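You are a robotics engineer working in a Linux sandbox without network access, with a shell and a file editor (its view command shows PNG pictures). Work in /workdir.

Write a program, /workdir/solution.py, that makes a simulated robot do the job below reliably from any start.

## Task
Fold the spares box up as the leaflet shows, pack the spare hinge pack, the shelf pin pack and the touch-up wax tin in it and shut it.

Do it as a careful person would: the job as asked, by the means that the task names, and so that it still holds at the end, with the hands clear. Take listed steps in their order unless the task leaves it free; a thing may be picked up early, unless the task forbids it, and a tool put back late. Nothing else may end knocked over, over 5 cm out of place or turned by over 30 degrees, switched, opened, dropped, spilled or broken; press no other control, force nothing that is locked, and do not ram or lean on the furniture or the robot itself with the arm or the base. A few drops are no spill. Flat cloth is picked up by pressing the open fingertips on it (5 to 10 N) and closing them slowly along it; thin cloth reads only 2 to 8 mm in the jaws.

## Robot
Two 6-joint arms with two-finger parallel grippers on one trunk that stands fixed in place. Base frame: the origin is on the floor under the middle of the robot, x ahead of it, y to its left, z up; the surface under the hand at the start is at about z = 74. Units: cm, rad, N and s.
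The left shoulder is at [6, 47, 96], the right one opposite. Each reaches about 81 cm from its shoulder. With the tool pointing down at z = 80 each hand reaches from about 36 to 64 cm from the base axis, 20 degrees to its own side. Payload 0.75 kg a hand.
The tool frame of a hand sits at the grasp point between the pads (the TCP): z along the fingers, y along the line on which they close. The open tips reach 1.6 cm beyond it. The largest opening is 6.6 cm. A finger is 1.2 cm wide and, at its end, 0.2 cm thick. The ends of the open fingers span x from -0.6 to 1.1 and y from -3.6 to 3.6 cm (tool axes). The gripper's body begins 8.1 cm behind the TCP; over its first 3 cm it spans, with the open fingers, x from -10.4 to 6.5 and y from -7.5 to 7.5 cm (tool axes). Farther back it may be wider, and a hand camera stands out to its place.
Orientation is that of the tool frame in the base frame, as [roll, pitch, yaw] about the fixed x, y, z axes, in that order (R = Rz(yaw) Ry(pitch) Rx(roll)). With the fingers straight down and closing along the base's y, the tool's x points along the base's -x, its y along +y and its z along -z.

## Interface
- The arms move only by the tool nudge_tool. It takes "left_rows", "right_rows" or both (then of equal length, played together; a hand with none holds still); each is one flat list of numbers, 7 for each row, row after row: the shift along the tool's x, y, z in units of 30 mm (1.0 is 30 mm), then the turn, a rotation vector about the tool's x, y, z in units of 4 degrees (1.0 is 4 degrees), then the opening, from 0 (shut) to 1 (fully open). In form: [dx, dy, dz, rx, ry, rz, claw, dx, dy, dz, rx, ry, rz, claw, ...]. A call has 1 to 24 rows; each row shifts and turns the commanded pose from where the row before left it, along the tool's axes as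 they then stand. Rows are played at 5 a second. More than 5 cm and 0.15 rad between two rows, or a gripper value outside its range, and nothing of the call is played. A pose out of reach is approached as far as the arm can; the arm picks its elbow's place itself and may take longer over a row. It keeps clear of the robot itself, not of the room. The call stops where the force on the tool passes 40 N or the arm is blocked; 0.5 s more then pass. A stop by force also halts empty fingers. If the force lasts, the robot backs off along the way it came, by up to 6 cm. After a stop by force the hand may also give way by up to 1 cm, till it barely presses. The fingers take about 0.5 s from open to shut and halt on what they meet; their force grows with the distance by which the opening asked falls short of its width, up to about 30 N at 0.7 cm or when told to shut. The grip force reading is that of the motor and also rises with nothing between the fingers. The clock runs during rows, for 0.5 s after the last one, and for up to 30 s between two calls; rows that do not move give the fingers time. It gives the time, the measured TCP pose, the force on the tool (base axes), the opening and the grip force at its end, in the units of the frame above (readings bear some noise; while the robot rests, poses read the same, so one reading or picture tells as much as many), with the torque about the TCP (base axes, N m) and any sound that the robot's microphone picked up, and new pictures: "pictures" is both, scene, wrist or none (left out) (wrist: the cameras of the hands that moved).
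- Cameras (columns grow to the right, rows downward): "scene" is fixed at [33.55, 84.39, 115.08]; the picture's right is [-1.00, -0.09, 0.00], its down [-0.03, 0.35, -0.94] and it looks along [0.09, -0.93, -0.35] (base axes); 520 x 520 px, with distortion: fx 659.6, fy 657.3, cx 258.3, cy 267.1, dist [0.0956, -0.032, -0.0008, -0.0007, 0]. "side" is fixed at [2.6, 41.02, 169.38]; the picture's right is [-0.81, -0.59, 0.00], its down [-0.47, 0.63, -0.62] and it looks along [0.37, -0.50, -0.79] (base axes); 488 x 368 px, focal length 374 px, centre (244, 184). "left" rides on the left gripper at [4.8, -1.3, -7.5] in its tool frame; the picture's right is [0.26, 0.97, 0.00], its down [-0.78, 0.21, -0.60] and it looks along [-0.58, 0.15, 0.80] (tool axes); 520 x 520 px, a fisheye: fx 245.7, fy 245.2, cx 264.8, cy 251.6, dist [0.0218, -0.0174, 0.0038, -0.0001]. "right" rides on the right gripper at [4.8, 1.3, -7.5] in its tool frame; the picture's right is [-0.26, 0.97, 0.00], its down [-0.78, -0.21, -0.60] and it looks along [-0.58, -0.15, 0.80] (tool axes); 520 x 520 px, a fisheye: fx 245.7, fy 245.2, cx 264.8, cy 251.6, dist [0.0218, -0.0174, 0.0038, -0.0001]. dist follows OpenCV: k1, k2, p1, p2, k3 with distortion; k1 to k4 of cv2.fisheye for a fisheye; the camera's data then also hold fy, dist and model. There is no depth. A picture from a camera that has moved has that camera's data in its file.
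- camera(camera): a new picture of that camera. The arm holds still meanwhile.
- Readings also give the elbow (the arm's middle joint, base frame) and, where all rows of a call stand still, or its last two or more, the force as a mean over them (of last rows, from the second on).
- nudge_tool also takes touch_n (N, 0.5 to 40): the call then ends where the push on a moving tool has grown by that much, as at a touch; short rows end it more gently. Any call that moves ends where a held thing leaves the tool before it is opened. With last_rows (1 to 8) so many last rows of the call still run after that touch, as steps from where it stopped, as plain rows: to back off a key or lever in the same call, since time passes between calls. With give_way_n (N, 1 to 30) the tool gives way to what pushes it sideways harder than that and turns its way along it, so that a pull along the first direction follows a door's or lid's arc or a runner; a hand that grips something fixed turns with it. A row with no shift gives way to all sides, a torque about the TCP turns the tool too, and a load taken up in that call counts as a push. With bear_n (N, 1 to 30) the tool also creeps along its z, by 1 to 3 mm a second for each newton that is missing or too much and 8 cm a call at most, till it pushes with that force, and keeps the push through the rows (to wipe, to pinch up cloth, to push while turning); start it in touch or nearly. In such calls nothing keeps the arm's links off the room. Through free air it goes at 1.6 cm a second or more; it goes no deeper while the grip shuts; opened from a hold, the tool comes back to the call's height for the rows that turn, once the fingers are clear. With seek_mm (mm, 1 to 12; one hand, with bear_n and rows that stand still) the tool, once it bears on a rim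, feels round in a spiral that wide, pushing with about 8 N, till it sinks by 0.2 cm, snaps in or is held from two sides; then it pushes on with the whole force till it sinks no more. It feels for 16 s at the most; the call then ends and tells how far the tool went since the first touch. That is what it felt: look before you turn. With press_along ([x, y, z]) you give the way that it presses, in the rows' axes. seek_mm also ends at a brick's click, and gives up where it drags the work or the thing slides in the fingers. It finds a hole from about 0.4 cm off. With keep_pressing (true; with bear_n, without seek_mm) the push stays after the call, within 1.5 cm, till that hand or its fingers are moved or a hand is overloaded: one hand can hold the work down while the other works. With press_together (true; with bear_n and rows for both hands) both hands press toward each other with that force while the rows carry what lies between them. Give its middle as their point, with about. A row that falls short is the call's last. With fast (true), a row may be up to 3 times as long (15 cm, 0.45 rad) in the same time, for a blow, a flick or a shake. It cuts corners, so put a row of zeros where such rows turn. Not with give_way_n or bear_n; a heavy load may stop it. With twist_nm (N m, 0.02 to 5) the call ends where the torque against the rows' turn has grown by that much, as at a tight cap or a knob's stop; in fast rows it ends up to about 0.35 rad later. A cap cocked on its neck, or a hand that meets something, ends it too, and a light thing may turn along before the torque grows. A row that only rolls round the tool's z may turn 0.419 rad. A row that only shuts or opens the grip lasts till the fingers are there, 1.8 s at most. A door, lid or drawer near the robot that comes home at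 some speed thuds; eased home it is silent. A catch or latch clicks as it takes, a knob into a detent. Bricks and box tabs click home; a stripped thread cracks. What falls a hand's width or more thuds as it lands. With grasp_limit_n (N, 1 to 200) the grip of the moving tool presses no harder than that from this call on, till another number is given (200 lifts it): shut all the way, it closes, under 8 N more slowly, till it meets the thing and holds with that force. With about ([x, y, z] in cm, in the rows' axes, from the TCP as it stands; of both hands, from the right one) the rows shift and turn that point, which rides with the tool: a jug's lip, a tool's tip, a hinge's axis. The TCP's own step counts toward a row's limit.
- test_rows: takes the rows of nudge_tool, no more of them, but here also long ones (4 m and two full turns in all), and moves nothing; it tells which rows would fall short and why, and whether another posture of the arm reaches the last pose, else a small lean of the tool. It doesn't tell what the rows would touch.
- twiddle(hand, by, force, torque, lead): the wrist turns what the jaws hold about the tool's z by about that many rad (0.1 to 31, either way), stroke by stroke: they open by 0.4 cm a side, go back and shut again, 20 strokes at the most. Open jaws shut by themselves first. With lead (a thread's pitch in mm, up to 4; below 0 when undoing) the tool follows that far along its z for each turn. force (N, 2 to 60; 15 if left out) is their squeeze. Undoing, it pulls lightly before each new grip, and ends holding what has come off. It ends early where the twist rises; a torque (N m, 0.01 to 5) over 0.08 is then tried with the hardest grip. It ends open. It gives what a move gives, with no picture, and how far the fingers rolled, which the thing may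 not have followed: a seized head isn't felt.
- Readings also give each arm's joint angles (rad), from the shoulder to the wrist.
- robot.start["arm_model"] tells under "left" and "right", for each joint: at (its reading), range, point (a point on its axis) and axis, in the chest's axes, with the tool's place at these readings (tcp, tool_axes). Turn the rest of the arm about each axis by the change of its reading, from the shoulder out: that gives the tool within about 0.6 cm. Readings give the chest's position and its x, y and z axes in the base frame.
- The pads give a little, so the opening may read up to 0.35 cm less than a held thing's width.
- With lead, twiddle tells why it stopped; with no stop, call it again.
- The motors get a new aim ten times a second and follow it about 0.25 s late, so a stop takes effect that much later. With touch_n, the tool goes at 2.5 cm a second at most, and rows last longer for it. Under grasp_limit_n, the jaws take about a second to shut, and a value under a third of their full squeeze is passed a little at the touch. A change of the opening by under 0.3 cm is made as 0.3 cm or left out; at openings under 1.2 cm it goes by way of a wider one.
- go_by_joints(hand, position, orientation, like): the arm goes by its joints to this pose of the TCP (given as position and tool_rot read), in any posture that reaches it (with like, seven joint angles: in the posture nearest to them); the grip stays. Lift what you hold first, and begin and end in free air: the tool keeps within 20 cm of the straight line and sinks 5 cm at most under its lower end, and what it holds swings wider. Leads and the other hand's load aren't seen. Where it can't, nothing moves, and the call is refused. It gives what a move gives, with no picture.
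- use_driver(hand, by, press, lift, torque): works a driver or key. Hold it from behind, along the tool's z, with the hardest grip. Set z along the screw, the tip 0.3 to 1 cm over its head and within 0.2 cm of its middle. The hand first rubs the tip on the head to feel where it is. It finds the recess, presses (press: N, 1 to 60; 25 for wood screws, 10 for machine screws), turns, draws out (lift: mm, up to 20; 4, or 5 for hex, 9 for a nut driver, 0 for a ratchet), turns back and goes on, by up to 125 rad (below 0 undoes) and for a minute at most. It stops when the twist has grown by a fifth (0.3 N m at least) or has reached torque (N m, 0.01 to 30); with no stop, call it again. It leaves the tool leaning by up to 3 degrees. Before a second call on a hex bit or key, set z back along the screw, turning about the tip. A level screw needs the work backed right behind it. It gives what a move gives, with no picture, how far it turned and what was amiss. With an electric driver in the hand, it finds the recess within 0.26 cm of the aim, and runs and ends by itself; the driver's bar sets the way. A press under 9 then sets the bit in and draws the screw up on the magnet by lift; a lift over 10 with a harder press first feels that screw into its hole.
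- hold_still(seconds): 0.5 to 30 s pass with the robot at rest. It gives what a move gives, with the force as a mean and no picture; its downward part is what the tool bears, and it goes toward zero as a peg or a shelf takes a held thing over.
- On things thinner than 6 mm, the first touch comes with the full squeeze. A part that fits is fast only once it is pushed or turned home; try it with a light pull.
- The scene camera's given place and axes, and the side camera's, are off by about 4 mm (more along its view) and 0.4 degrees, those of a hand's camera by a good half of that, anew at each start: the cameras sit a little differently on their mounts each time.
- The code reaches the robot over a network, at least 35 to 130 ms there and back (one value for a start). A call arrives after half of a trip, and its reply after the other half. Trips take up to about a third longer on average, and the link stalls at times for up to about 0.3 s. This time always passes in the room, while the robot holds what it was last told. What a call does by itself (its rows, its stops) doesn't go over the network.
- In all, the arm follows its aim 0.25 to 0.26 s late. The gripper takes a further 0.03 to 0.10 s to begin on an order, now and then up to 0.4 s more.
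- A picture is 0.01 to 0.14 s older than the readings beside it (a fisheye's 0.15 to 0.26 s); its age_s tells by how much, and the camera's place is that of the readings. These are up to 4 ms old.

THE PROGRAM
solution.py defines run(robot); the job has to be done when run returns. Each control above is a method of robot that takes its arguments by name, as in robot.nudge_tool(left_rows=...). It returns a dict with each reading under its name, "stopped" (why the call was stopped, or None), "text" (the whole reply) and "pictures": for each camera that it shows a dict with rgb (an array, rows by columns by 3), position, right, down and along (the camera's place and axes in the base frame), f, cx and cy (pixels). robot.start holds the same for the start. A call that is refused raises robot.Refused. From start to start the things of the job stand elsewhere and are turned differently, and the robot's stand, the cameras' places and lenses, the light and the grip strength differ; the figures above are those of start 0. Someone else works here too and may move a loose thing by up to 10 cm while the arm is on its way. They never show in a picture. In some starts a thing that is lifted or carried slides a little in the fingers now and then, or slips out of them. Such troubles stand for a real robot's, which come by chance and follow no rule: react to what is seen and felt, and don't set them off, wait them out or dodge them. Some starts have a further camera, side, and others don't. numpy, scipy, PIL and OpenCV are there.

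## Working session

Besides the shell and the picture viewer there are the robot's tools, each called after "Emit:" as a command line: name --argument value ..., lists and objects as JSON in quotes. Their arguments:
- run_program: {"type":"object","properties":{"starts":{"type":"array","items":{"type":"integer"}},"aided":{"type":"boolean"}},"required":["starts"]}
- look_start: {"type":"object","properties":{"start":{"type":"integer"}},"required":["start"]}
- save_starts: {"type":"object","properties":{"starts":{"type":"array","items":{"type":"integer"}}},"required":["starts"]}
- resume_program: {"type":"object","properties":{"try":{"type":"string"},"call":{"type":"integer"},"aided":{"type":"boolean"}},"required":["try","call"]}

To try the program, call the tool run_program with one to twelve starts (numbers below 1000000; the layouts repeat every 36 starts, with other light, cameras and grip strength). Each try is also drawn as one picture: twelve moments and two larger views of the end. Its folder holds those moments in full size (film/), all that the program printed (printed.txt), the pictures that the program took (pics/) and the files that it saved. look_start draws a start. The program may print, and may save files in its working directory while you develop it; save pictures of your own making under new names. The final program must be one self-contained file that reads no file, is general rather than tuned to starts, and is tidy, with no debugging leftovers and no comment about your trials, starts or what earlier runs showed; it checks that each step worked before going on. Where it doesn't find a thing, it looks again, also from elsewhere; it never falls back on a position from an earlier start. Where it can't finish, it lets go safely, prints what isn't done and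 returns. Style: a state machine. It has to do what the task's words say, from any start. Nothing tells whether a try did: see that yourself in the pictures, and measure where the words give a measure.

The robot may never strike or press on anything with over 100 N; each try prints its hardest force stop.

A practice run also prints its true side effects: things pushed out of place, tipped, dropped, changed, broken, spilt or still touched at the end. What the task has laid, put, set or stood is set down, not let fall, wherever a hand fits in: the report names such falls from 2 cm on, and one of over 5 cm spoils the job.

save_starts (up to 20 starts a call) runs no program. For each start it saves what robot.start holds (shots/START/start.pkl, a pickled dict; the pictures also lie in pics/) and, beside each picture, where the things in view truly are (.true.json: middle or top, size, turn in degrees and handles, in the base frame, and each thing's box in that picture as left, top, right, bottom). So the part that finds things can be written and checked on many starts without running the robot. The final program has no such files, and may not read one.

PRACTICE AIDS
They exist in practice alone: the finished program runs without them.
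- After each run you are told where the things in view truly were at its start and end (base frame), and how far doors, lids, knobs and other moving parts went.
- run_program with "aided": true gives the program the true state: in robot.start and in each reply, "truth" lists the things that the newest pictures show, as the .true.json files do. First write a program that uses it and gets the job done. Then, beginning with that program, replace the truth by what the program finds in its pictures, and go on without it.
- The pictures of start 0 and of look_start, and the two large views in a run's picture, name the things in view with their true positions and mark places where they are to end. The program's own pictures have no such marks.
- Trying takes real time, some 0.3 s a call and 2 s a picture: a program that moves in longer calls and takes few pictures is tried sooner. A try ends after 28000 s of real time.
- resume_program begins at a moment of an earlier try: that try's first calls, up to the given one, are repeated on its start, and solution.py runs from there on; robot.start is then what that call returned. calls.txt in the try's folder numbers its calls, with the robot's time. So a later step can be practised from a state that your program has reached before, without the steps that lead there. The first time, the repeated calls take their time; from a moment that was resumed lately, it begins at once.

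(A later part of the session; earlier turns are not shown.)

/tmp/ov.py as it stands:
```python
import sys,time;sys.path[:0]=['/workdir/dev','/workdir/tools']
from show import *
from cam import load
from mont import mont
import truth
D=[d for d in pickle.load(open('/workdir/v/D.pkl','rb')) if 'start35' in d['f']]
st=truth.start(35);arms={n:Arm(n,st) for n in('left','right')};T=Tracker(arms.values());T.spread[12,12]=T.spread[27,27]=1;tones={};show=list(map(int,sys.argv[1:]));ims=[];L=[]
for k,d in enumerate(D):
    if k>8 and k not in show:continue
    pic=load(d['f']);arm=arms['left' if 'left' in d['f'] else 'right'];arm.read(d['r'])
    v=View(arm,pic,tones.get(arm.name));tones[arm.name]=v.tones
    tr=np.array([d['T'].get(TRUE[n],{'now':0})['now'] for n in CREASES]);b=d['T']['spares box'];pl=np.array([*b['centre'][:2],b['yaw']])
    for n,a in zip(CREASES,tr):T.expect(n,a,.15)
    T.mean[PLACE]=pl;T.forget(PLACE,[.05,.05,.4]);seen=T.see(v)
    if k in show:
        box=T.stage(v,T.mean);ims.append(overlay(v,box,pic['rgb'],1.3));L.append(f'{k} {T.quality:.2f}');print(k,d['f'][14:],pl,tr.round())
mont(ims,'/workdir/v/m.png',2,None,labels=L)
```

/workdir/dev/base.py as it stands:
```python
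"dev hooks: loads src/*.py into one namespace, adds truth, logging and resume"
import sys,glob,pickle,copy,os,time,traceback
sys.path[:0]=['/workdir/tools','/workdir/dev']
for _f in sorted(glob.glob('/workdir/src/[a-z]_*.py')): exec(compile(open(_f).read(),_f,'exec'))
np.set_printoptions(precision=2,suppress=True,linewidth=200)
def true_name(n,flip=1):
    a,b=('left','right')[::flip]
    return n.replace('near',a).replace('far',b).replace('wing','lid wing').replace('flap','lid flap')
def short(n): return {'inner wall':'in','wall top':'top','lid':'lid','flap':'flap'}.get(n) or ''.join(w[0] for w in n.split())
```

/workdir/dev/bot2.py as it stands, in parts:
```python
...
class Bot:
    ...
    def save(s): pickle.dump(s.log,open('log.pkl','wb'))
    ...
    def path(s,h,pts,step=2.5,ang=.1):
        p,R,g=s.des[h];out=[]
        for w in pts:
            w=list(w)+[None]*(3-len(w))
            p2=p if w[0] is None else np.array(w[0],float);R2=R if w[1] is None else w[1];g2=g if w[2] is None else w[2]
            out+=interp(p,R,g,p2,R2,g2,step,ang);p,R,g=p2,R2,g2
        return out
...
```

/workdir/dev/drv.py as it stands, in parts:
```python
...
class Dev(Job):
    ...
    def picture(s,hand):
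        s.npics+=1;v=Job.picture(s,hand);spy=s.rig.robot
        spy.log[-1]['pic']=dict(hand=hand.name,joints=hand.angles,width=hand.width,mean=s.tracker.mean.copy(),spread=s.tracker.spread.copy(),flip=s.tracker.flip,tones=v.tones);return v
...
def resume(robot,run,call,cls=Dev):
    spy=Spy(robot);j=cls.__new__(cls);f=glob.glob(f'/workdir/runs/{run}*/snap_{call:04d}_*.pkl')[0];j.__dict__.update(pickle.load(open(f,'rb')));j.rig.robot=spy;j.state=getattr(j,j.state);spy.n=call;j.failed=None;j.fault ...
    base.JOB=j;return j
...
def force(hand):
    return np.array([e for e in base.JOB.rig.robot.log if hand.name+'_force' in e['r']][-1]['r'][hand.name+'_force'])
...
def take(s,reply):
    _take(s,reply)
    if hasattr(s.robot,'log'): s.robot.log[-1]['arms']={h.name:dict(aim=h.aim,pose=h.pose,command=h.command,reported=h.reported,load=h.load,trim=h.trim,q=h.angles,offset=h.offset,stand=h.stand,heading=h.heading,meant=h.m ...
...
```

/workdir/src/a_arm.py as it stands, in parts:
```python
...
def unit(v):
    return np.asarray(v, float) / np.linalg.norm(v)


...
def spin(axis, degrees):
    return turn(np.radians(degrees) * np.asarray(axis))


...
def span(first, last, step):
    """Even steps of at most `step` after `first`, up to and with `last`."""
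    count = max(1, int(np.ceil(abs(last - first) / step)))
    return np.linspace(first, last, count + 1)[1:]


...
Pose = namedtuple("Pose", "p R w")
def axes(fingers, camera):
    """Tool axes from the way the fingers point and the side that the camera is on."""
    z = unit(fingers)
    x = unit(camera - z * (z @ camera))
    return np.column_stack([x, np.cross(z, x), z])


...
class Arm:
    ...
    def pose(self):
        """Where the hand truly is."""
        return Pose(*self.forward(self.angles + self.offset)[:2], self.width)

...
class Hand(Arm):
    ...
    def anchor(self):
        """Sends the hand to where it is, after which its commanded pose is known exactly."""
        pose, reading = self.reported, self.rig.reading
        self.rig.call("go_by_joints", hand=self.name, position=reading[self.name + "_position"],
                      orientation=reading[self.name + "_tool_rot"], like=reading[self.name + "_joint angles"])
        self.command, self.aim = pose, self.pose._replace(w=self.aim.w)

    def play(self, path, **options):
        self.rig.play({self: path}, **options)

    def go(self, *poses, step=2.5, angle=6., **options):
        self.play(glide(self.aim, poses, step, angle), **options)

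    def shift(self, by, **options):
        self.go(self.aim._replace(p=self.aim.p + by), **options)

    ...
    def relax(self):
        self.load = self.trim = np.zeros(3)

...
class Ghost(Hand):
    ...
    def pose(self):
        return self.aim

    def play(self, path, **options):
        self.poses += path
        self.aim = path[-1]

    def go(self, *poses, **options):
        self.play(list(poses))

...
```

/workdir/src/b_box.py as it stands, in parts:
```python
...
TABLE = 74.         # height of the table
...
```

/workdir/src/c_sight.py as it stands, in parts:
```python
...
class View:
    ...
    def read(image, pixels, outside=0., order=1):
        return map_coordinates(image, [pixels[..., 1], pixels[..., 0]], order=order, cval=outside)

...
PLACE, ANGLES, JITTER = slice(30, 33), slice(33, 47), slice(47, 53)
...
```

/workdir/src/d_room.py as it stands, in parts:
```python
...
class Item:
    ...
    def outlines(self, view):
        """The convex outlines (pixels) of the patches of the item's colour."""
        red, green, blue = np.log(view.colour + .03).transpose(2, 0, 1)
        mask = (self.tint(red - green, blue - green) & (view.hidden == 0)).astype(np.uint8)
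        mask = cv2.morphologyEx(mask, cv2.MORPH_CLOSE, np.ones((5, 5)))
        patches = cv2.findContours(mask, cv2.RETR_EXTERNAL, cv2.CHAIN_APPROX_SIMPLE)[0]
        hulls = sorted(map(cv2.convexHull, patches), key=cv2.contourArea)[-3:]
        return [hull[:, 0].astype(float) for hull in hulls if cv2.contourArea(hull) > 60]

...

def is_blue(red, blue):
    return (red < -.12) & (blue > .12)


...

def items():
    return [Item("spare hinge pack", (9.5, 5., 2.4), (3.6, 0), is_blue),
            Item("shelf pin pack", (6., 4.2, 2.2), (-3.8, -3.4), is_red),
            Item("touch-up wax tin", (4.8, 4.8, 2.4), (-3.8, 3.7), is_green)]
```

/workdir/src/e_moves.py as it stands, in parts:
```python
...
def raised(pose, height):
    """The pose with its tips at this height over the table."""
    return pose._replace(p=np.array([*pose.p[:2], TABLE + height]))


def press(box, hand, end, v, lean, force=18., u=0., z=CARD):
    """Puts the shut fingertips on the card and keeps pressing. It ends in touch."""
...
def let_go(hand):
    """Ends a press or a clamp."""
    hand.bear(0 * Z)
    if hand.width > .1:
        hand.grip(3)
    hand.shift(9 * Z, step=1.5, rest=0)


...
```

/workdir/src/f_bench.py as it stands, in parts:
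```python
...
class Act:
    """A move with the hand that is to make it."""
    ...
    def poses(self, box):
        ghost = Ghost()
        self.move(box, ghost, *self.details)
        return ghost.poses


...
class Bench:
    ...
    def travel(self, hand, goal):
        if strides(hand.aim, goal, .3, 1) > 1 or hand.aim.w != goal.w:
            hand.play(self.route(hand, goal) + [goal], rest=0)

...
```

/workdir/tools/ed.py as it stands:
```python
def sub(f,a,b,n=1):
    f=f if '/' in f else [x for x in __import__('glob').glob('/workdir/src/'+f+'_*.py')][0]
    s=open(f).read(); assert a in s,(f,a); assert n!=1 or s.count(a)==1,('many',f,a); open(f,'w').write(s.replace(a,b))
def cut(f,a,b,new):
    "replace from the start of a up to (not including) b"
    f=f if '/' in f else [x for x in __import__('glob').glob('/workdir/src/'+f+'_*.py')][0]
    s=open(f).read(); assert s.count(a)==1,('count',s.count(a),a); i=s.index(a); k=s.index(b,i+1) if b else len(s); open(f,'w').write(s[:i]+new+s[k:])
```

View /workdir/v/a.png

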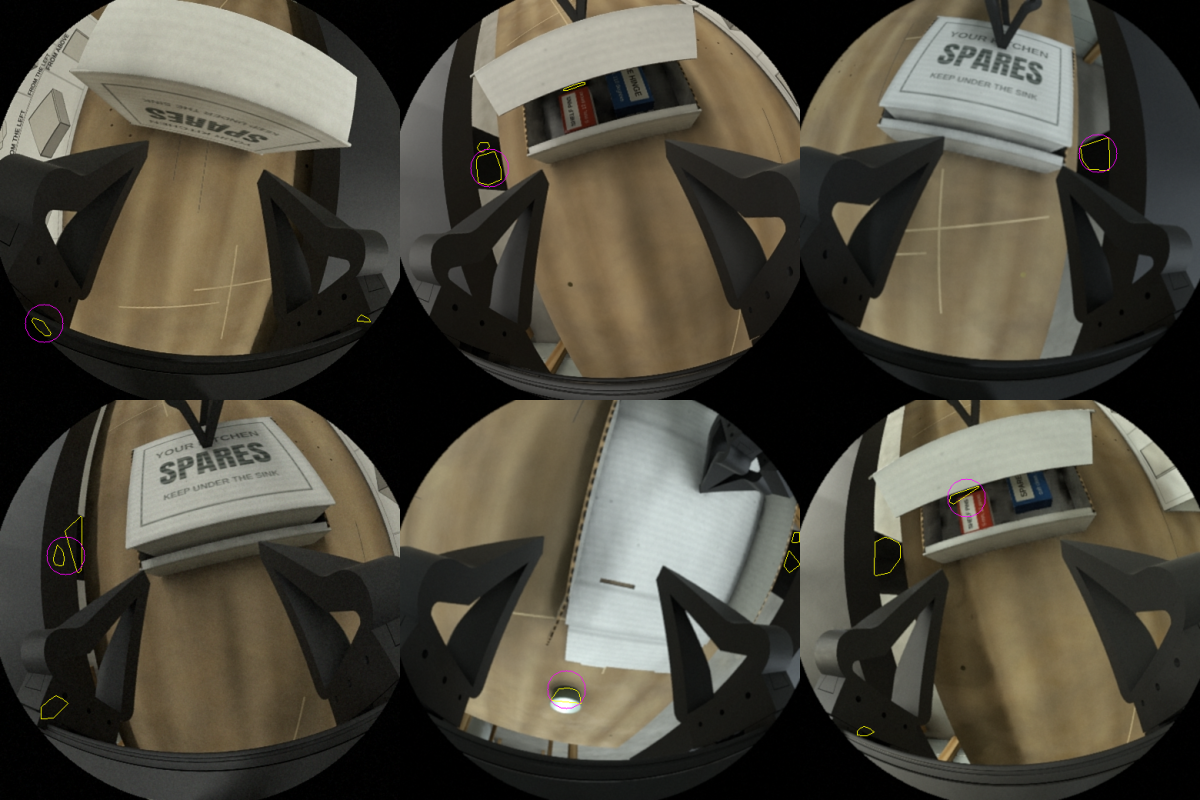

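```bash
cd /workdir; PYTHONPATH=tools python3 - <<'E'
from ed import *
cut('d','def is_blue(','def items(','''def is_blue(red, green, blue):
    return (red < green - .12) & (blue > green + .12)


def is_red(red, green, blue):
    return red > green + .42


def is_green(red, green, blue):
    return (red + blue < 2 * green - .17) & (np.abs(red - blue) < .2) & (green > -1.7)


''')
sub('d','''        red, green, blue = np.log(view.colour + .03).transpose(2, 0, 1)
        mask = (self.tint(red - green, blue - green) & (view.hidden == 0)).astype(np.uint8)
''','''        shades = np.log(view.colour + .03).transpose(2, 0, 1)
        mask = (self.tint(*shades) & (view.hidden == 0)).astype(np.uint8)
''')
E
python3 tools/items_eval.py $(cat v/R.txt) 2>&1 | grep -v pin
```

```text
073_start22 hinge 10 / 16 good err [0.05 0.06 0.07 0.07] off 0.18 bad
073_start22 wax 64 / 66 good err [0.02 0.02 0.07 0.36] off 0.11 bad
073_start1 hinge 2 / 2 good err [0.06 0.07 0.08 0.09] off 0.11 bad
073_start14 hinge 12 / 13 good err [0.04 0.05 0.09 0.1 ] off 0.27 bad 791:0.13/0.6
073_start14 wax 11 / 11 good err [0.04 0.1  0.14 0.16] off 0.27 bad
073_start3 hinge 13 / 20 good err [0.04 0.08 0.1  0.1 ] off 0.23 bad
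073_start3 wax 4 / 7 good err [0.02 0.04 0.07 0.08] off 0.12 bad 667:0.20/1.6 678:0.21/2.7
073_start31 hinge 17 / 26 good err [0.04 0.06 0.08 0.09] off 0.35 bad 149:0.04/0.7 862:0.03/0.6 865:0.04/0.6 868:0.05/0.7
073_start31 wax 7 / 14 good err [0.03 0.06 0.1  0.15] off 0.47 bad 486:0.04/0.8 500:0.05/0.9 549:0.18/0.7 862:0.07/0.9 865:0.08/0.8 871:0.11/1.0 901:0.07/0.7
073_start34 hinge 13 / 21 good err [0.04 0.06 0.09 0.11] off 0.23 bad
073_start34 wax 8 / 12 good err [0.03 0.07 0.11 0.18] off 0.30 bad 707:0.07/0.7
073_start8 hinge 9 / 12 good err [0.04 0.05 0.07 0.07] off 0.31 bad
073_start8 wax 5 / 6 good err [0.12 0.15 0.18 0.18] off 0.51 bad 677:0.10/0.6
072_start10 hinge 10 / 14 good err [0.04 0.05 0.09 0.15] off 0.24 bad
072_start10 wax 10 / 12 good err [0.04 0.06 0.15 0.17] off 0.21 bad 661:0.07/1.0
072_start20 hinge 12 / 12 good err [0.04 0.07 0.1  0.11] off 0.23 bad
072_start20 wax 8 / 9 good err [0.04 0.06 0.12 0.18] off 0.22 bad 253:0.13/2.6
072_start32 hinge 24 / 29 good err [0.04 0.06 0.1  0.11] off 0.31 bad
072_start32 wax 9 / 15 good err [0.04 0.08 0.15 0.3 ] off 0.28 bad 850:0.13/0.7 882:0.13/0.6
071_start25 hinge 11 / 23 good err [0.04 0.05 0.1  0.55] off 0.28 bad 698:0.11/1.3
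071_start25 wax 4 / 10 good err [0.03 0.04 0.1  0.12] off 0.29 bad 544:0.15/1.8 555:0.22/1.9 558:0.14/0.6
071_start12 hinge 13 / 24 good err [0.03 0.04 0.09 0.17] off 0.26 bad 397:0.22/2.8
071_start12 wax 12 / 15 good err [0.05 0.05 0.06 0.17] off 0.18 bad 798:0.18/1.1
071_start21 hinge 10 / 15 good err [0.04 0.05 0.08 0.09] off 0.27 bad
071_start21 wax 6 / 8 good err [0.04 0.05 0.08 0.08] off 0.28 bad
```

```bash
cd /workdir; cat tools/prises.py; python3 tools/prises.py 073_start3 073_start14 073_start34 073_start8 073_start31 072_start10 072_start20 2>&1 | head -70
```

```text
"python3 tools/prises.py RUN... : one line for each prise"
import sys;sys.path[:0]=['/workdir/dev']
from drv import *
for d in sorted(sum((glob.glob('/workdir/runs/'+a+'*') for a in sys.argv[1:]),[])):
    L=pickle.load(open(d+'/log.pkl','rb'));lines=open(d+'/trace.txt').read().split('\n');n0=int(re.search(r'#(\d+)','\n'.join(lines))[1])
    for k,l in enumerate(lines):
        m=re.match(r'#(\d+) prise (.) (.*)',l)
        if not m: continue
        a,h,name=int(m[1]),{'l':'left','r':'right'}[m[2]],m[3].strip();flip=[e['pic']['flip'] for e in L if 'pic' in e][-1];tn=true_name(name,flip)
        seq=[e for e in L[a-n0:a-n0+32] if 'arms' in e]
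        j=next((i for i,e in enumerate(seq) if e['arms'][h]['load'][2]<-25),None)
        if j is None or j+4>=len(seq): print(d[14:],l,'?');continue
        ang=lambda e:'%.0f'%e['T'][tn]['now'] if tn in e['T'] else '-'
        c0,c1=np.array(seq[j-2]['T']['spares box']['centre'][:2]),np.array(seq[j+4]['T']['spares box']['centre'][:2])
        print(d[14:].replace('_start','/'),a,h[0],short(name),'|',' | '.join('%s w%.1f %.0fN z%.1f Fz%.0f'%(ang(e),e['r'][h+'_grip_width'],e['r'][h+'_grip_force'],e['arms'][h]['pose'].p[2]-TABLE,e['r'][h+'_force'][2]) for e in seq[j-1:j+2]),'->',ang(seq[j+4]),'drift %.1f'%np.linalg.norm(c1-c0))
072/10 121 r ns | 0 w6.6 0N z0.2 Fz20 | 4 w5.8 9N z0.3 Fz22 | 57 w5.0 8N z2.4 Fz27 -> 21 drift 0.6
072/10 137 r ns | 21 w6.6 0N z0.2 Fz22 | 23 w5.6 7N z0.2 Fz22 | 81 w4.7 6N z2.2 Fz27 -> 38 drift 0.7
072/10 195 r fs | 0 w6.5 1N z0.4 Fz-2 | 5 w6.1 9N z0.3 Fz13 | 53 w5.0 9N z2.3 Fz18 -> 18 drift 0.9
072/10 214 r fs | 18 w6.6 0N z0.3 Fz-3 | 23 w6.0 9N z0.4 Fz15 | 69 w4.7 8N z2.2 Fz21 -> 32 drift 0.8
072/10 261 r in | -0 w6.6 1N z0.3 Fz16 | 2 w6.0 9N z0.3 Fz21 | 52 w5.5 9N z2.5 Fz25 -> 23 drift 0.9
072/10 485 l flap | 0 w6.6 0N z0.3 Fz24 | 5 w5.9 9N z0.4 Fz25 | 68 w4.8 6N z2.4 Fz26 -> 23 drift 1.3
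072/10 528 l fW | 0 w6.6 0N z0.4 Fz-4 | 6 w6.1 8N z0.4 Fz14 | 66 w4.8 5N z2.3 Fz17 -> 23 drift 0.5
072/10 596 l nW | 0 w6.6 1N z0.3 Fz12 | 6 w6.2 7N z0.4 Fz22 | 71 w4.8 7N z2.4 Fz22 -> 24 drift 0.9
072/10 642 l flap | 16 w6.6 0N z0.5 Fz12 | 20 w5.8 10N z0.4 Fz23 | 85 w4.3 8N z2.2 Fz21 -> 38 drift 1.0
072/20 118 l ns | 0 w6.5 1N z0.4 Fz9 | 5 w6.1 9N z0.4 Fz22 | 54 w4.9 6N z2.4 Fz20 -> 18 drift 0.9
072/20 136 l ns | 18 w6.6 0N z0.4 Fz8 | 23 w5.8 9N z0.4 Fz19 | 75 w4.5 8N z2.3 Fz24 -> 36 drift 0.4
072/20 196 l fs | 0 w6.5 0N z0.4 Fz-6 | 5 w6.4 8N z0.4 Fz10 | 9 w2.6 0N z1.5 Fz12 -> 9 drift 0.4
072/20 211 l fs | 9 w6.6 0N z0.3 Fz-4 | 15 w6.3 9N z0.4 Fz11 | 58 w4.9 8N z2.4 Fz21 -> 24 drift 1.0
072/20 258 l in | -0 w6.6 0N z0.3 Fz13 | 2 w5.6 7N z0.4 Fz19 | 12 w4.5 0N z2.0 Fz-2 -> 12 drift 0.6
072/20 282 l in | 12 w6.6 4N z0.3 Fz18 | 15 w5.6 1N z0.4 Fz22 | 67 w4.9 9N z2.4 Fz26 -> 31 drift 0.8
072/20 508 r flap | 0 w6.6 0N z0.4 Fz14 | 6 w5.8 8N z0.4 Fz24 | 55 w4.2 10N z2.1 Fz20 -> 22 drift 1.2
072/20 550 r fW | 0 w6.5 0N z0.4 Fz-4 | 6 w6.2 9N z0.4 Fz12 | 12 w0.0 1N z0.3 Fz5 -> 12 drift 0.6
072/20 569 r fW | 12 w6.6 0N z0.4 Fz-3 | 19 w6.2 9N z0.4 Fz12 | 81 w4.4 8N z2.2 Fz15 -> 34 drift 0.5
072/20 621 r nW | 0 w6.6 1N z0.3 Fz17 | 6 w6.1 9N z0.3 Fz27 | 71 w5.0 9N z2.3 Fz23 -> 24 drift 0.4
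072/20 671 r flap | 20 w6.6 0N z0.8 Fz2 | 27 w6.3 9N z0.4 Fz16 | 98 w3.6 2N z2.0 Fz9 -> 48 drift 1.5
073/14 77 r fs | 0 w6.6 0N z0.3 Fz-4 | 5 w6.4 9N z0.4 Fz10 | 20 w1.6 0N z1.3 Fz-4 -> 20 drift 0.3
073/14 91 r fs | 20 w6.6 0N z0.9 Fz-6 | 26 w5.6 3N z0.4 Fz1 | 74 w4.5 9N z2.2 Fz16 -> 36 drift 1.3
073/14 152 r ns | 0 w6.6 0N z0.4 Fz23 | 5 w5.9 8N z0.4 Fz27 | 56 w5.0 3N z2.4 Fz14 -> 25 drift 0.2
073/14 212 r in | -0 w6.5 2N z0.3 Fz9 | 2 w6.2 9N z0.4 Fz20 | 44 w5.2 8N z2.5 Fz21 -> 18 drift 0.9
073/14 229 r in | 18 w6.6 0N z0.4 Fz2 | 22 w6.2 9N z0.4 Fz20 | 84 w4.2 3N z2.1 Fz15 -> 42 drift 1.7
073/14 519 l flap | 0 w6.6 0N z0.4 Fz20 | 6 w5.9 8N z0.4 Fz24 | 68 w4.7 5N z2.4 Fz24 -> 23 drift 1.4
073/14 579 l fW | 0 w6.6 0N z0.7 Fz-5 | 6 w6.3 9N z0.5 Fz6 | 3 w2.4 0N z1.4 Fz5 -> 3 drift 0.1
073/14 600 l fW | 3 w6.6 0N z0.4 Fz-4 | 9 w5.9 8N z0.4 Fz11 | 57 w4.1 6N z2.2 Fz15 -> 23 drift 0.6
073/14 658 l nW | 0 w6.6 0N z0.4 Fz18 | 6 w6.2 8N z0.4 Fz23 | 66 w4.7 5N z2.4 Fz21 -> 23 drift 1.1
073/14 724 l flap | 17 w6.6 0N z0.4 Fz12 | 20 w5.8 9N z0.4 Fz22 | 80 w4.2 8N z2.2 Fz21 -> 38 drift 0.4
073/3 138 r fs | 0 w6.4 1N z0.3 Fz-4 | 5 w6.2 8N z0.4 Fz12 | 15 w2.5 0N z1.4 Fz16 -> 15 drift 0.2
073/3 152 r fs | 15 w6.6 0N z0.3 Fz-2 | 19 w6.0 8N z0.3 Fz16 | 67 w4.7 10N z2.3 Fz21 -> 31 drift 0.5
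073/3 221 r ns | 0 w6.6 3N z0.3 Fz15 | 5 w6.0 10N z0.5 Fz27 | 25 w2.7 0N z1.7 Fz-2 -> 25 drift 0.1
073/3 268 r in | -0 w6.6 0N z0.4 Fz4 | 2 w6.5 8N z0.3 Fz21 | 16 w5.4 5N z2.5 Fz20 -> 3 drift 1.1
073/3 286 r in | 3 w6.6 0N z0.4 Fz3 | 5 w6.2 9N z0.3 Fz20 | 17 w5.1 6N z2.4 Fz22 -> 4 drift 0.4
073/3 507 l flap | 0 w6.6 0N z0.6 Fz3 | 7 w6.4 8N z0.4 Fz19 | 65 w4.7 3N z2.3 Fz14 -> 23 drift 1.7
073/3 555 l fW | 0 w6.6 0N z0.4 Fz-4 | 6 w6.2 9N z0.4 Fz10 | 22 w3.0 0N z1.5 Fz14 -> 22 drift 1.2
073/3 578 l fW | 22 w6.6 0N z0.3 Fz-2 | 28 w5.9 10N z0.3 Fz12 | 111 w3.1 0N z1.7 Fz16 -> 58 drift 0.5
073/3 622 l nW | 1 w6.6 2N z0.3 Fz15 | 6 w6.0 8N z0.3 Fz25 | 67 w4.7 6N z2.3 Fz20 -> 24 drift 0.9
073/3 640 l nW | 24 w6.6 2N z0.3 Fz13 | 30 w5.8 8N z0.4 Fz22 | 97 w3.4 6N z1.9 Fz16 -> 49 drift 0.6
073/3 681 l flap | 16 w6.6 0N z0.4 Fz10 | 22 w5.9 8N z0.4 Fz21 | 86 w4.2 8N z2.2 Fz20 -> 40 drift 1.1
073/31 81 r ns | 0 w6.6 1N z0.4 Fz25 | 1 w5.4 0N z0.4 Fz21 | 1 w0.5 0N z0.9 Fz4 -> 1 drift 0.8
073/31 96 r ns | 1 w6.6 0N z0.4 Fz25 | 5 w5.6 8N z0.4 Fz26 | 59 w5.1 8N z2.6 Fz28 -> 22 drift 0.9
073/31 111 r ns | 22 w6.6 1N z0.3 Fz26 | 23 w5.5 6N z0.4 Fz26 | 79 w4.8 9N z2.4 Fz27 -> 38 drift 1.1
073/31 165 r fs | 0 w6.5 0N z0.4 Fz-2 | 5 w6.1 9N z0.4 Fz14 | 12 w2.1 0N z1.3 Fz12 -> 12 drift 0.1
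073/31 179 r fs | 12 w6.6 0N z0.4 Fz-3 | 17 w6.4 9N z0.5 Fz14 | 67 w4.8 9N z2.4 Fz19 -> 32 drift 0.7
073/31 224 r in | -0 w6.6 0N z0.4 Fz22 | 2 w6.0 8N z0.4 Fz29 | 52 w5.4 9N z2.6 Fz28 -> 24 drift 0.4
073/31 448 l flap | 0 w6.6 0N z0.3 Fz17 | 7 w6.5 9N z0.3 Fz22 | 67 w4.7 4N z2.1 Fz16 -> 23 drift 1.3
073/31 502 l fW | 0 w6.4 0N z0.3 Fz-4 | 7 w6.3 8N z0.3 Fz10 | 4 w1.1 0N z0.9 Fz3 -> 4 drift 0.1
073/31 520 l fW | 4 w6.6 0N z0.3 Fz-5 | 9 w6.0 9N z0.3 Fz8 | 24 w0.5 0N z0.9 Fz2 -> 24 drift 0.3
073/31 597 l nW | 0 w6.6 0N z1.0 Fz2 | 7 w6.0 8N z0.3 Fz15 | 24 w2.8 0N z1.7 Fz-3 -> 24 drift 0.3
073/31 655 l flap | 18 w6.6 0N z0.3 Fz16 | 23 w5.8 8N z0.3 Fz19 | 85 w4.1 6N z1.9 Fz17 -> 41 drift 1.6
073/31 81 r ns | 0 w6.6 1N z0.4 Fz25 | 1 w5.4 0N z0.4 Fz21 | 1 w0.5 0N z0.9 Fz4 -> 1 drift 0.8
073/31 96 r ns | 1 w6.6 0N z0.4 Fz25 | 5 w5.6 8N z0.4 Fz26 | 59 w5.1 8N z2.6 Fz28 -> 22 drift 0.9
073/31 111 r ns | 22 w6.6 1N z0.3 Fz26 | 23 w5.5 6N z0.4 Fz26 | 79 w4.8 9N z2.4 Fz27 -> 38 drift 1.1
073/31 165 r fs | 0 w6.5 0N z0.4 Fz-2 | 5 w6.1 9N z0.4 Fz14 | 12 w2.1 0N z1.3 Fz12 -> 12 drift 0.1
073/31 179 r fs | 12 w6.6 0N z0.4 Fz-3 | 17 w6.4 9N z0.5 Fz14 | 67 w4.8 9N z2.4 Fz19 -> 32 drift 0.7
073/31 224 r in | -0 w6.6 0N z0.4 Fz22 | 2 w6.0 8N z0.4 Fz29 | 52 w5.4 9N z2.6 Fz28 -> 24 drift 0.4
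073/31 448 l flap | 0 w6.6 0N z0.3 Fz17 | 7 w6.5 9N z0.3 Fz22 | 67 w4.7 4N z2.1 Fz16 -> 23 drift 1.3
073/31 502 l fW | 0 w6.4 0N z0.3 Fz-4 | 7 w6.3 8N z0.3 Fz10 | 4 w1.1 0N z0.9 Fz3 -> 4 drift 0.1
073/31 520 l fW | 4 w6.6 0N z0.3 Fz-5 | 9 w6.0 9N z0.3 Fz8 | 24 w0.5 0N z0.9 Fz2 -> 24 drift 0.3
073/31 597 l nW | 0 w6.6 0N z1.0 Fz2 | 7 w6.0 8N z0.3 Fz15 | 24 w2.8 0N z1.7 Fz-3 -> 24 drift 0.3
073/31 655 l flap | 18 w6.6 0N z0.3 Fz16 | 23 w5.8 8N z0.3 Fz19 | 85 w4.1 6N z1.9 Fz17 -> 41 drift 1.6
073/34 204 r ns | 0 w6.6 6N z0.3 Fz21 | 4 w5.7 9N z0.4 Fz22 | 54 w4.9 8N z2.5 Fz26 -> 21 drift 0.8
073/34 220 r ns | 21 w6.6 1N z0.3 Fz23 | 24 w5.5 3N z0.4 Fz20 | 79 w4.5 8N z2.3 Fz24 -> 38 drift 0.9
073/34 278 r fs | 0 w6.5 0N z0.3 Fz-5 | 5 w6.4 8N z0.4 Fz12 | 13 w3.1 0N z1.6 Fz11 -> 13 drift 0.2
073/34 292 r fs | 13 w6.6 1N z0.4 Fz-4 | 18 w6.4 8N z0.5 Fz11 | 66 w4.8 10N z2.4 Fz18 -> 32 drift 0.9
073/34 338 r in | -0 w6.6 1N z0.4 Fz12 | 2 w6.1 9N z0.4 Fz22 | 45 w5.2 6N z2.5 Fz23 -> 20 drift 0.8
073/34 573 l flap | 0 w6.6 0N z0.3 Fz13 | 5 w6.0 9N z0.4 Fz21 | 66 w4.7 4N z2.3 Fz21 -> 22 drift 1.5
073/34 649 l fW | 0 w6.6 1N z0.4 Fz-4 | 6 w6.1 9N z0.4 Fz12 | 18 w3.1 0N z1.6 Fz14 -> 18 drift 1.0
```

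```bash
cd /workdir; ls runs/074_start36 runs/075_start36 | head -40; sed -n 160,174p runs/074_start36/calls.txt | cut -c1-200; cat dev/drv.py | sed -n 30,140p; cat go.sh
```

```text
runs/074_start36:
calls.txt
film
film.png
pics
printed.txt
solution.py

runs/075_start36:
calls.txt
film
film.png
log.pkl
pics
printed.txt
snap_0078_sides.pkl
snap_0255_crease_inner_wall.pkl
solution.py
trace.txt
160 358.3 s camera
161 359.5 s nudge_tool
162 361.6 s nudge_tool
163 363.1 s nudge_tool
164 365.8 s nudge_tool
165 369.2 s nudge_tool
166 373.2 s nudge_tool
167 374.6 s nudge_tool
168 377.3 s nudge_tool
169 378.5 s nudge_tool
170 378.7 s camera
171 384.4 s nudge_tool
172 385.7 s nudge_tool
173 385.8 s camera
174 390.7 s nudge_tool
                if n in (names or ()):out.append(f'{short(n)}={e:.0f}')
            elif n in (names or ()) or (names is None and abs(t['now'])>1.5) or (abs(e-t['now'])>8 and true_name(n,box.flip) in spy.fresh and s.tracker.doubt(n)<4):
                out.append(f"{short(n)}={e:.0f}/{t['now']:.0f}"+('' if true_name(n,box.flip) in spy.fresh else '?'))
        t=spy.T.get('spares box')
        return ' '.join(out)+' @%.1f,%.1f,%.0f'%tuple(box.place)+(' e%.1f,%.1f,%.0f'%(box.place[0]-t['centre'][0],box.place[1]-t['centre'][1],(box.place[2]-t['yaw']+90)%180-90) if t else '')
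    def look(s,hand,*names,**k):
        n=s.npics
        try: Job.look(s,hand,*names,**k)
        finally: s.say('  look',hand.name[0],f'{s.npics-n}p q{s.tracker.quality:.2f}',s.versus(names))
    npics=0
    def picture(s,hand):
        s.npics+=1;v=Job.picture(s,hand);spy=s.rig.robot
        spy.log[-1]['pic']=dict(hand=hand.name,joints=hand.angles,width=hand.width,mean=s.tracker.mean.copy(),spread=s.tracker.spread.copy(),flip=s.tracker.flip,tones=v.tones);return v
    def perform(s,act):
        s.say(act.move.__name__,act.hand.name[0],*[np.round(d,1) if not isinstance(d,str) else d for d in act.details[:1 if act.move in(prise,slide,drag) else 0]]);Job.perform(s,act)
    def step(s):
        state=s.state
        def spied():
            try: return state()
            except Fault as e:
                s.say('FAULT',str(e)[:150],[f'{x.name}:{x.lineno}' for x in traceback.extract_tb(e.__traceback__)[1:]]);raise
        class W:
            __name__=state.__name__
            def __call__(w): s.state=state;return spied()
        s.state=W();Job.step(s)
    def put_aside(s,item): s.say('aside',item.name);Job.put_aside(s,item)
    def sight(s,item,view):
        r=Job.sight(s,item,view);t=s.rig.robot.T.get(item.name)
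        s.say('  sight',item.name.split()[-2],'%.2f'%item.error,*([item.centre[:2]-t['centre'][:2],round((item.yaw-t['yaw']+90)%180-90)] if t and item.centre is not None else []),'' if item.lying==item.size else item.lying);return r
    def snapshot(s):
        spy=s.rig.robot;d=dict(s.__dict__);d['state']=s.state.__name__;d['failed']=None;d['faults']=Counter();s.rig.robot=None;s.rig.reading={k:v for k,v in s.rig.reading.items() if k not in('pictures','truth')}
        d['views']={h:copy.copy(v) for h,v in s.views.items()}
        for v in d['views'].values(): v.colour=v.card=v.whiteness=None
        pickle.dump(d,open(f'snap_{spy.n:04d}_{d["state"]}.pkl','wb'));s.rig.robot=spy
def drive(robot,FROM=None,until=None,cls=Dev):
    global LOUD
    spy=Spy(robot);LOUD=robot.start['time_s']>0
    if robot.start['time_s']>0:
        j=cls.__new__(cls);f=sorted(glob.glob(f'/workdir/runs/{FROM[0]}*/snap_{FROM[1]:04d}_*.pkl'))[0];j.__dict__.update(pickle.load(open(f,'rb')));j.rig.robot=spy;j.state=getattr(j,FROM[2] if len(FROM)>2 and FROM[2] else j.state);spy.n=FROM[1];j.failed=None;j.faults=Counter()
    else: j=cls(spy)
    base.JOB=j
    try:
        while j.state and j.state.__name__!=until:
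            name=j.state.__name__;t=time.time();trace(f'== {name} #{spy.n} t={spy.time:.0f}',j.versus() if j.edge else '')
            if j.edge and name not in('recover','give_up'):j.snapshot()
            j.step()
        if j.state:j.snapshot()
        trace('END',j.versus(),spy.n,j.npics);print('END',spy.n,j.npics,'gap %.0f'%lid_gap(j.box))
    except Exception as e: print('EXC',repr(e)[:200],[f'{x.name}:{x.lineno}' for x in traceback.extract_tb(e.__traceback__)[1:]])
    finally: pickle.dump(spy.log,open('log.pkl','wb'))
    return j
def resume(robot,run,call,cls=Dev):
    spy=Spy(robot);j=cls.__new__(cls);f=glob.glob(f'/workdir/runs/{run}*/snap_{call:04d}_*.pkl')[0];j.__dict__.update(pickle.load(open(f,'rb')));j.rig.robot=spy;j.state=getattr(j,j.state);spy.n=call;j.failed=None;j.faults=Counter()
    base.JOB=j;return j
def tru(name):
    j=base.JOB;t=j.rig.robot.T.get(true_name(name,j.box.flip));return t['now'] if t else np.nan
def force(hand):
    return np.array([e for e in base.JOB.rig.robot.log if hand.name+'_force' in e['r']][-1]['r'][hand.name+'_force'])
_take=Rig.take
def take(s,reply):
    _take(s,reply)
    if hasattr(s.robot,'log'): s.robot.log[-1]['arms']={h.name:dict(aim=h.aim,pose=h.pose,command=h.command,reported=h.reported,load=h.load,trim=h.trim,q=h.angles,offset=h.offset,stand=h.stand,heading=h.heading,meant=h.meant) for h in s.hands}
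Rig.take=take
def short(n):
    return {'far wing':'fW','near wing':'nW','flap':'flap','lid':'lid','inner wall':'in','wall top':'top'}.get(n) or ''.join(w[0] for w in n.split())
#!/bin/bash
# go.sh RUN CALL UNTIL [state to begin with]
cat > /workdir/solution.py <<F
import sys;sys.path[:0]=['/workdir/dev']
from drv import *
def run(robot):
    drive(robot,('$1',${2:-0},'$4'),'$3')
F
```

```bash
cd /workdir; ls runs/074_start36/pics | sed -n 20,80p | tr '\n' ' '; python3 - <<'E'
from PIL import Image
import glob
fs=sorted(glob.glob('/workdir/runs/074_start36/pics/*.png'))
fs=[f for f in fs if any(('%03d_'%k) in f for k in range(0,400))]
print(len(fs))
import os
names=[os.path.basename(f) for f in fs]
calls=[l.split() for l in open('/workdir/runs/074_start36/calls.txt')]
cams=[int(c[0]) for c in calls if 'camera' in c]
print(cams[:50])
fs=[f for f in fs if not os.path.basename(f).startswith('000_')]
m=dict(zip(cams,fs))
ims=[Image.open(m[c]).convert('RGB') for c in (160,170,173)]
S=Image.new('RGB',(1560,520))
for k,im in enumerate(ims): S.paste(im,(k*520,0))
S.resize((1290,430)).save('/workdir/v/a.png')
E
```

```text
027_right.png 031_right.json 031_right.png 034_right.json 034_right.png 038_right.json 038_right.png 042_right.json 042_right.png 049_left.json 049_left.png 054_left.json 054_left.png 058_left.json 058_left.png 063_left.json 063_left.png 076_right.json 076_right.png 083_right.json 083_right.png 088_right.json 088_right.png 093_right.json 093_right.png 105_right.json 105_right.png 117_right.json 117_right.png 122_right.json 122_right.png 140_right.json 140_right.png 147_left.json 147_left.png 156_right.json 156_right.png 170_right.json 170_right.png 182_right.json 182_right.png 190_right.json 190_right.png 195_right.json 195_right.png 206_right.json 206_right.png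 209_right.json 209_right.png 212_right.json 212_right.png 216_right.json 216_right.png 219_right.json 219_right.png 226_left.json 226_left.png 230_left.json 230_left.png 234_left.json 234_left.png 73
[6, 9, 12, 15, 18, 22, 25, 28, 31, 34, 39, 43, 46, 50, 60, 65, 69, 73, 82, 92, 96, 112, 118, 126, 138, 148, 156, 160, 170, 173, 176, 179, 182, 188, 192, 195, 198, 203, 206, 209, 212, 216, 219, 222, 225, 232, 236, 239, 242, 246]
```

View /workdir/v/a.png

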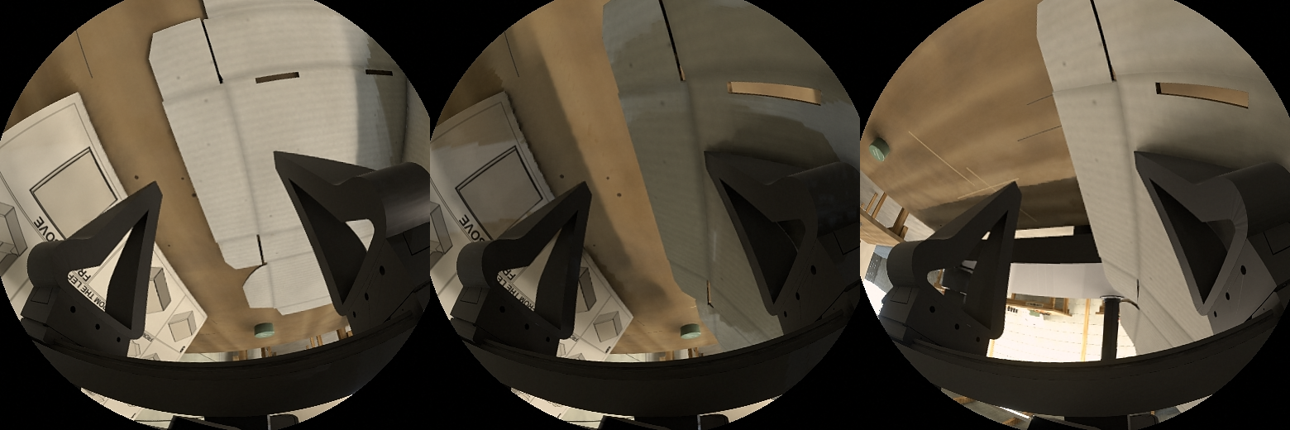

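```bash
cd /workdir; sed -n '/^class Section/,/^[a-zA-Z#]/p' src/b_box.py; cat > solution.py <<'E'
import sys;sys.path[:0]=['/workdir/dev']
from drv import *
def run(robot):
    j=resume(robot,'075_start36',78);j.rig.take(robot.start) if False else None
    j.rig.reading=robot.start
    for h in j.rig.hands: h.read(robot.start);h.load=h.borne=h.trim=np.zeros(3);h.aim=h.pose;h.meant=h.angles+h.offset
    h=j.rig.hands[1];h.anchor()
    def st(tag):
        j.picture(h);t=j.rig.robot.T['spares box'];print(tag,np.round(t['centre'],1),round(t['yaw']),np.round(force(h)),np.round(h.pose.p,1))
    st('start')
    p,R=h.pose.p,h.pose.R;inw=unit(R[:,1]*(1,1,0));R=axes(-Z,R[:,0]);inner=p+inw*3.3;ax=np.cross(inw,Z)
    for w,roll,load in ((3,25,14),(1.3,45,25),(3,30,28)):
        def at(z,r):
            outer=np.array([*(inner-inw*w)[:2],TABLE+z]);S=spin(ax,r)
            return Pose(outer+S@inw*w/2,S@R,w)
        h.go(at(6,0));h.go(at(.4,0),step=.8);st('down')
        h.load=-load*Z
        h.play([at(.3,0)]*3+[at(.3,r) for r in span(0,roll,4)]);st('rolled')
        h.relax();h.shift(7*Z,step=1.);h.go(at(8,0));st('up')
        if j.rig.robot.T['spares box']['centre'][2]<76.5 and False: break
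E
```

```text
class Section:
    """A crease seen end on: x runs out of the box and z up, from the table under the crease."""

    def __init__(self, box, name, camera, along=0.):
        panel = PANELS[name]
        self.out, self.camera = box.way(*panel.out), box.way(*camera)
        self.origin = box.at(*panel.crease[:2]) + along * self.camera
        line = panel.crease + along * np.array([*camera, 0]) + np.outer(span(0, 17, .05), panel.out)
        self.length = .05 * (SHAPE.label(line) == NAMES.index(name)).sum()

    def way(self, angle):
        return self.out * cos(angle) + Z * sin(angle)

    def at(self, x, z):
        return self.origin + self.out * x + Z * z

    def hand(self, p, roll, w=0., finger=0):
        """A hand rolled inwards about the crease, with the middle (0), the inner (-1) or the
        outer (1) fingertip at p."""
        return Pose(p - finger * self.way(roll) * w / 2, axes(-self.way(roll + 90), self.camera), w)
```

Emit:
resume_program --try "074_start36" --call 169 --aided true

```text
start 36: the program crashed; ended at 386 s after 7 calls; force stops 0; side effects: spares box right side is still touched; picture: runs/079_start36/film.png
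truly, at the start (base frame, cm): spares box middle [44.1, -24.0, 74.1], turned 4.0 degrees; spare hinge pack middle [53.8, -55.8, 75.2], turned -104.0 degrees; spares box inside top [44.1, -23.9, 74.3], turned 4.0 degrees; shelf pin pack middle [34.1, -53.1, 75.1], turned -107.0 degrees; touch-up wax tin middle [52.5, 31.9, 75.2], turned 135.0 degrees; spares box left lid wing middle [31.5, -2.3, 74.1], turned to 0.0 degrees (shut 90.0, open 0.0); spares box left front ear middle [32.5, -36.0, 74.1], turned to -0.0 degrees (shut 90.0, open 0.0); spares box left back ear middle [31.1, -13.6, 74.1], turned to 0.0 degrees (shut 90.0, open 0.0); spares box lid middle [42.7, -1.9, 74.1], turned to 0.0 degrees (shut 90.0, open 0.0); spares box lid flap middle [42.1, 8.4, 74.1], turned to 0.0 degrees (shut 90.0, open 0.0); spares box back wall middle [43.4, -12.7, 74.1], turned to -0.0 degrees (shut 90.0, open 0.0); spares box inner wall middle [45.2, -41.2, 74.1], turned to -0.0 degrees (shut 90.0, open 0.0); spares box wall top middle [45.0, -38.3, 74.1], turned to -0.0 degrees (shut 90.0, open 0.0); spares box front wall middle [44.8, -35.3, 74.1], turned to -0.0 degrees (shut 90.0, open 0.0); spares box left side middle [31.8, -24.8, 74.1], turned to 0.0 degrees (shut 90.0, open 0.0); spares box right lid wing middle [53.9, -0.9, 74.1], turned to 0.0 degrees (shut 90.0, open 0.0)
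truly, at the end (base frame, cm): spares box middle [36.1, -7.3, 74.7], turned -5.0 degrees; spare hinge pack middle [53.8, -55.8, 75.2], turned -104.0 degrees; spares box inside top [36.1, -7.1, 74.8], turned -5.0 degrees; shelf pin pack middle [34.1, -53.1, 75.1], turned -107.0 degrees; touch-up wax tin middle [52.5, 31.9, 75.2], turned 135.0 degrees; spares box right side middle [48.3, -8.5, 74.2], turned to 5.1 degrees (shut 90.0, open 0.0); spares box right front ear middle [47.3, -19.7, 74.3], turned to 0.5 degrees (shut 90.0, open 0.0); spares box front wall middle [35.0, -18.6, 74.7], turned to 0.2 degrees (shut 90.0, open 0.0); spares box wall top middle [34.7, -21.6, 74.7], turned to -0.0 degrees (shut 90.0, open 0.0); spares box right back ear middle [49.4, 2.7, 74.2], turned to 0.1 degrees (shut 90.0, open 0.0); spares box inner wall middle [34.5, -24.5, 74.7], turned to -0.0 degrees (shut 90.0, open 0.0); spares box back wall middle [37.2, 4.0, 74.7], turned to 0.9 degrees (shut 90.0, open 0.0); spares box left side middle [26.6, -6.4, 77.8], turned to 89.0 degrees (shut 90.0, open 0.0); spares box left front ear middle [24.1, -17.1, 77.9], turned to -31.0 degrees (shut 90.0, open 0.0); box leaflet middle [70.3, -1.8, 87.3], turned -94.0 degrees; spares box right lid wing middle [49.4, 14.0, 74.3], turned to 0.7 degrees (shut 90.0, open 0.0)
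truly, parts that move: spares box left lid wing turns from 90 (shut) to 0 (open) degrees: 0 at the start, 0 to 0.1 on the way, 0.1 at the end; spares box left front ear turns from 90 (shut) to 0 (open) degrees: -0 at the start, -57.4 to 0.2 on the way, -31 at the end; spares box left back ear turns from 90 (shut) to 0 (open) degrees: 0 at the start, -57.4 to 0.1 on the way, -31.1 at the end; spares box lid turns from 90 (shut) to 0 (open) degrees: 0 at the start, -0.1 to 0.2 on the way, 0.2 at the end; spares box lid flap turns from 90 (shut) to 0 (open) degrees: 0 at the start, 0 to 0.1 on the way, 0.1 at the end; spares box back wall turns from 90 (shut) to 0 (open) degrees: -0 at the start, -2.3 to 0.9 on the way, 0.9 at the end; spares box inner wall turns from 90 (shut) to 0 (open) degrees: -0 at the start, -0 to -0 on the way, -0 at the end; spares box wall top turns from 90 (shut) to 0 (open) degrees: -0 at the start, -0 to -0 on the way, -0 at the end
start [40.8 -8.  88.9] -6 [-2. -2.  2.] [ 48.4 -12.5  81.2]
down [36.1 -7.3 74.7] -5 [-3. -2.  6.] [ 46.5 -12.2  74.4]
Traceback (most recent call last):
  File "solution.py", line 18, in run
    h.play([at(.3,0)]*3+[at(.3,r) for r in span(0,roll,4)]);st('rolled')
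    ~~~~~~^^^^^^^^^^^^^^^^^^^^^^^^^^^^^^^^^^^^^^^^^^^^^^^^^
  File "/workdir/src/a_arm.py", line 244, in play
    self.rig.play({self: path}, **options)
    ~~~~~~~~~~~~~^^^^^^^^^^^^^^^^^^^^^^^^^
  File "/workdir/src/a_arm.py", line 334, in play
    arm.solve(pose)
    ~~~~~~~~~^^^^^^
  File "/workdir/src/a_arm.py", line 174, in solve
    raise Fault(f"the {self.name} hand can't reach {np.round(pose.p, 1)}")
base.Fault: the right hand can't reach [ 46.7 -12.4  74.9]
```

```bash
cd /workdir; cat > solution.py <<'E'
import sys;sys.path[:0]=['/workdir/dev']
from drv import *
def run(robot):
  try:
    j=resume(robot,'075_start36',78)
    j.rig.reading=robot.start
    for h in j.rig.hands: h.read(robot.start);h.load=h.borne=h.trim=np.zeros(3);h.aim=h.pose;h.meant=h.angles+h.offset;h.anchor()
    l,h=j.rig.hands
    def st(tag):
        j.picture(h);t=j.rig.robot.T['spares box'];print(tag,np.round(t['centre'],1),round(t['yaw']),np.round(force(h)),np.round(h.pose.p,1));return t
    h.go(raised(h.aim,.4),step=.8);t=st('down')
    j.tracker.mean[PLACE]=*t['centre'][:2],t['yaw']
    act=Act(press,l,1,4,25);j.travel(l,act.poses(j.box)[0]);press(j.box,l,1,4,25);st('pressed')
    for k in range(3):
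        h.shift(Z,step=.5);st('up %d'%k)
    h.shift(4*Z);let_go(l);st('end')
  except Exception as e: print('EXC',repr(e)[:200])
E
```

```text
(no output)
```

Emit:
resume_program --try "074_start36" --call 169 --aided true

```text
start 36: the program ran to its end; ended at 417 s after 27 calls; force stops 0; side effects: none; picture: runs/080_start36/film.png
truly, at the start (base frame, cm): spares box middle [44.1, -24.0, 74.1], turned 4.0 degrees; spare hinge pack middle [53.8, -55.8, 75.2], turned -104.0 degrees; spares box inside top [44.1, -23.9, 74.3], turned 4.0 degrees; shelf pin pack middle [34.1, -53.1, 75.1], turned -107.0 degrees; touch-up wax tin middle [52.5, 31.9, 75.2], turned 135.0 degrees; spares box left lid wing middle [31.5, -2.3, 74.1], turned to 0.0 degrees (shut 90.0, open 0.0); spares box left front ear middle [32.5, -36.0, 74.1], turned to -0.0 degrees (shut 90.0, open 0.0); spares box left back ear middle [31.1, -13.6, 74.1], turned to 0.0 degrees (shut 90.0, open 0.0); spares box lid middle [42.7, -1.9, 74.1], turned to 0.0 degrees (shut 90.0, open 0.0); spares box lid flap middle [42.1, 8.4, 74.1], turned to 0.0 degrees (shut 90.0, open 0.0); spares box back wall middle [43.4, -12.7, 74.1], turned to -0.0 degrees (shut 90.0, open 0.0); spares box inner wall middle [45.2, -41.2, 74.1], turned to -0.0 degrees (shut 90.0, open 0.0); spares box wall top middle [45.0, -38.3, 74.1], turned to -0.0 degrees (shut 90.0, open 0.0); spares box front wall middle [44.8, -35.3, 74.1], turned to -0.0 degrees (shut 90.0, open 0.0); spares box left side middle [31.8, -24.8, 74.1], turned to 0.0 degrees (shut 90.0, open 0.0); spares box right lid wing middle [53.9, -0.9, 74.1], turned to 0.0 degrees (shut 90.0, open 0.0)
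truly, at the end (base frame, cm): spares box middle [36.3, -7.4, 74.2], turned -5.0 degrees; spare hinge pack middle [53.8, -55.8, 75.2], turned -104.0 degrees; spares box inside top [36.3, -7.2, 74.3], turned -5.0 degrees; shelf pin pack middle [34.1, -53.1, 75.1], turned -107.0 degrees; touch-up wax tin middle [52.5, 31.9, 75.2], turned 135.0 degrees; spares box right side middle [48.4, -8.6, 75.0], turned to 18.3 degrees (shut 90.0, open 0.0); spares box right front ear middle [47.3, -19.8, 75.0], turned to 0.3 degrees (shut 90.0, open 0.0); spares box back wall middle [37.4, 3.9, 74.1], turned to -0.0 degrees (shut 90.0, open 0.0); spares box left side middle [26.7, -6.5, 76.8], turned to 89.1 degrees (shut 90.0, open 0.0); spares box left back ear middle [26.2, 4.5, 76.8], turned to -31.0 degrees (shut 90.0, open 0.0); spares box right back ear middle [49.5, 2.6, 75.0], turned to 0.1 degrees (shut 90.0, open 0.0); spares box front wall middle [35.2, -18.7, 74.2], turned to 0.1 degrees (shut 90.0, open 0.0); spares box wall top middle [34.9, -21.6, 74.2], turned to 0.0 degrees (shut 90.0, open 0.0); spares box lid middle [38.4, 14.6, 74.2], turned to 0.0 degrees (shut 90.0, open 0.0); spares box inner wall middle [34.7, -24.6, 74.2], turned to 0.1 degrees (shut 90.0, open 0.0); spares box left front ear middle [24.1, -17.1, 76.8], turned to -31.0 degrees (shut 90.0, open 0.0)
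truly, parts that move: spares box left lid wing turns from 90 (shut) to 0 (open) degrees: 0 at the start, 0 to 0 on the way, 0 at the end; spares box left front ear turns from 90 (shut) to 0 (open) degrees: -0 at the start, -31.1 to -0 on the way, -31 at the end; spares box left back ear turns from 90 (shut) to 0 (open) degrees: 0 at the start, -31 to 0 on the way, -31 at the end; spares box lid turns from 90 (shut) to 0 (open) degrees: 0 at the start, 0 to 0 on the way, 0 at the end; spares box lid flap turns from 90 (shut) to 0 (open) degrees: 0 at the start, 0 to 0.1 on the way, 0.1 at the end; spares box back wall turns from 90 (shut) to 0 (open) degrees: -0 at the start, -2 to 0.1 on the way, -0 at the end; spares box inner wall turns from 90 (shut) to 0 (open) degrees: -0 at the start, -0 to 0.1 on the way, 0.1 at the end; spares box wall top turns from 90 (shut) to 0 (open) degrees: -0 at the start, -0 to -0 on the way, 0 at the end
down [36.3 -7.4 74.1] -5 [2. 2. 6.] [ 48.4 -12.5  74.3]
pressed [36.3 -7.4 74.1] -5 [1. 0. 5.] [ 48.5 -12.5  74.3]
up 0 [36.3 -7.4 74.1] -5 [14. 12. -5.] [ 48.4 -12.6  75. ]
up 1 [36.3 -7.4 74.1] -5 [ 7.  5. -7.] [ 48.4 -12.7  76.1]
up 2 [36.3 -7.4 74.1] -5 [ 3.  2. -6.] [ 48.5 -12.6  77.3]
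end [36.3 -7.4 74.2] -5 [ 3.  2. -6.] [ 48.6 -12.7  81.4]
```

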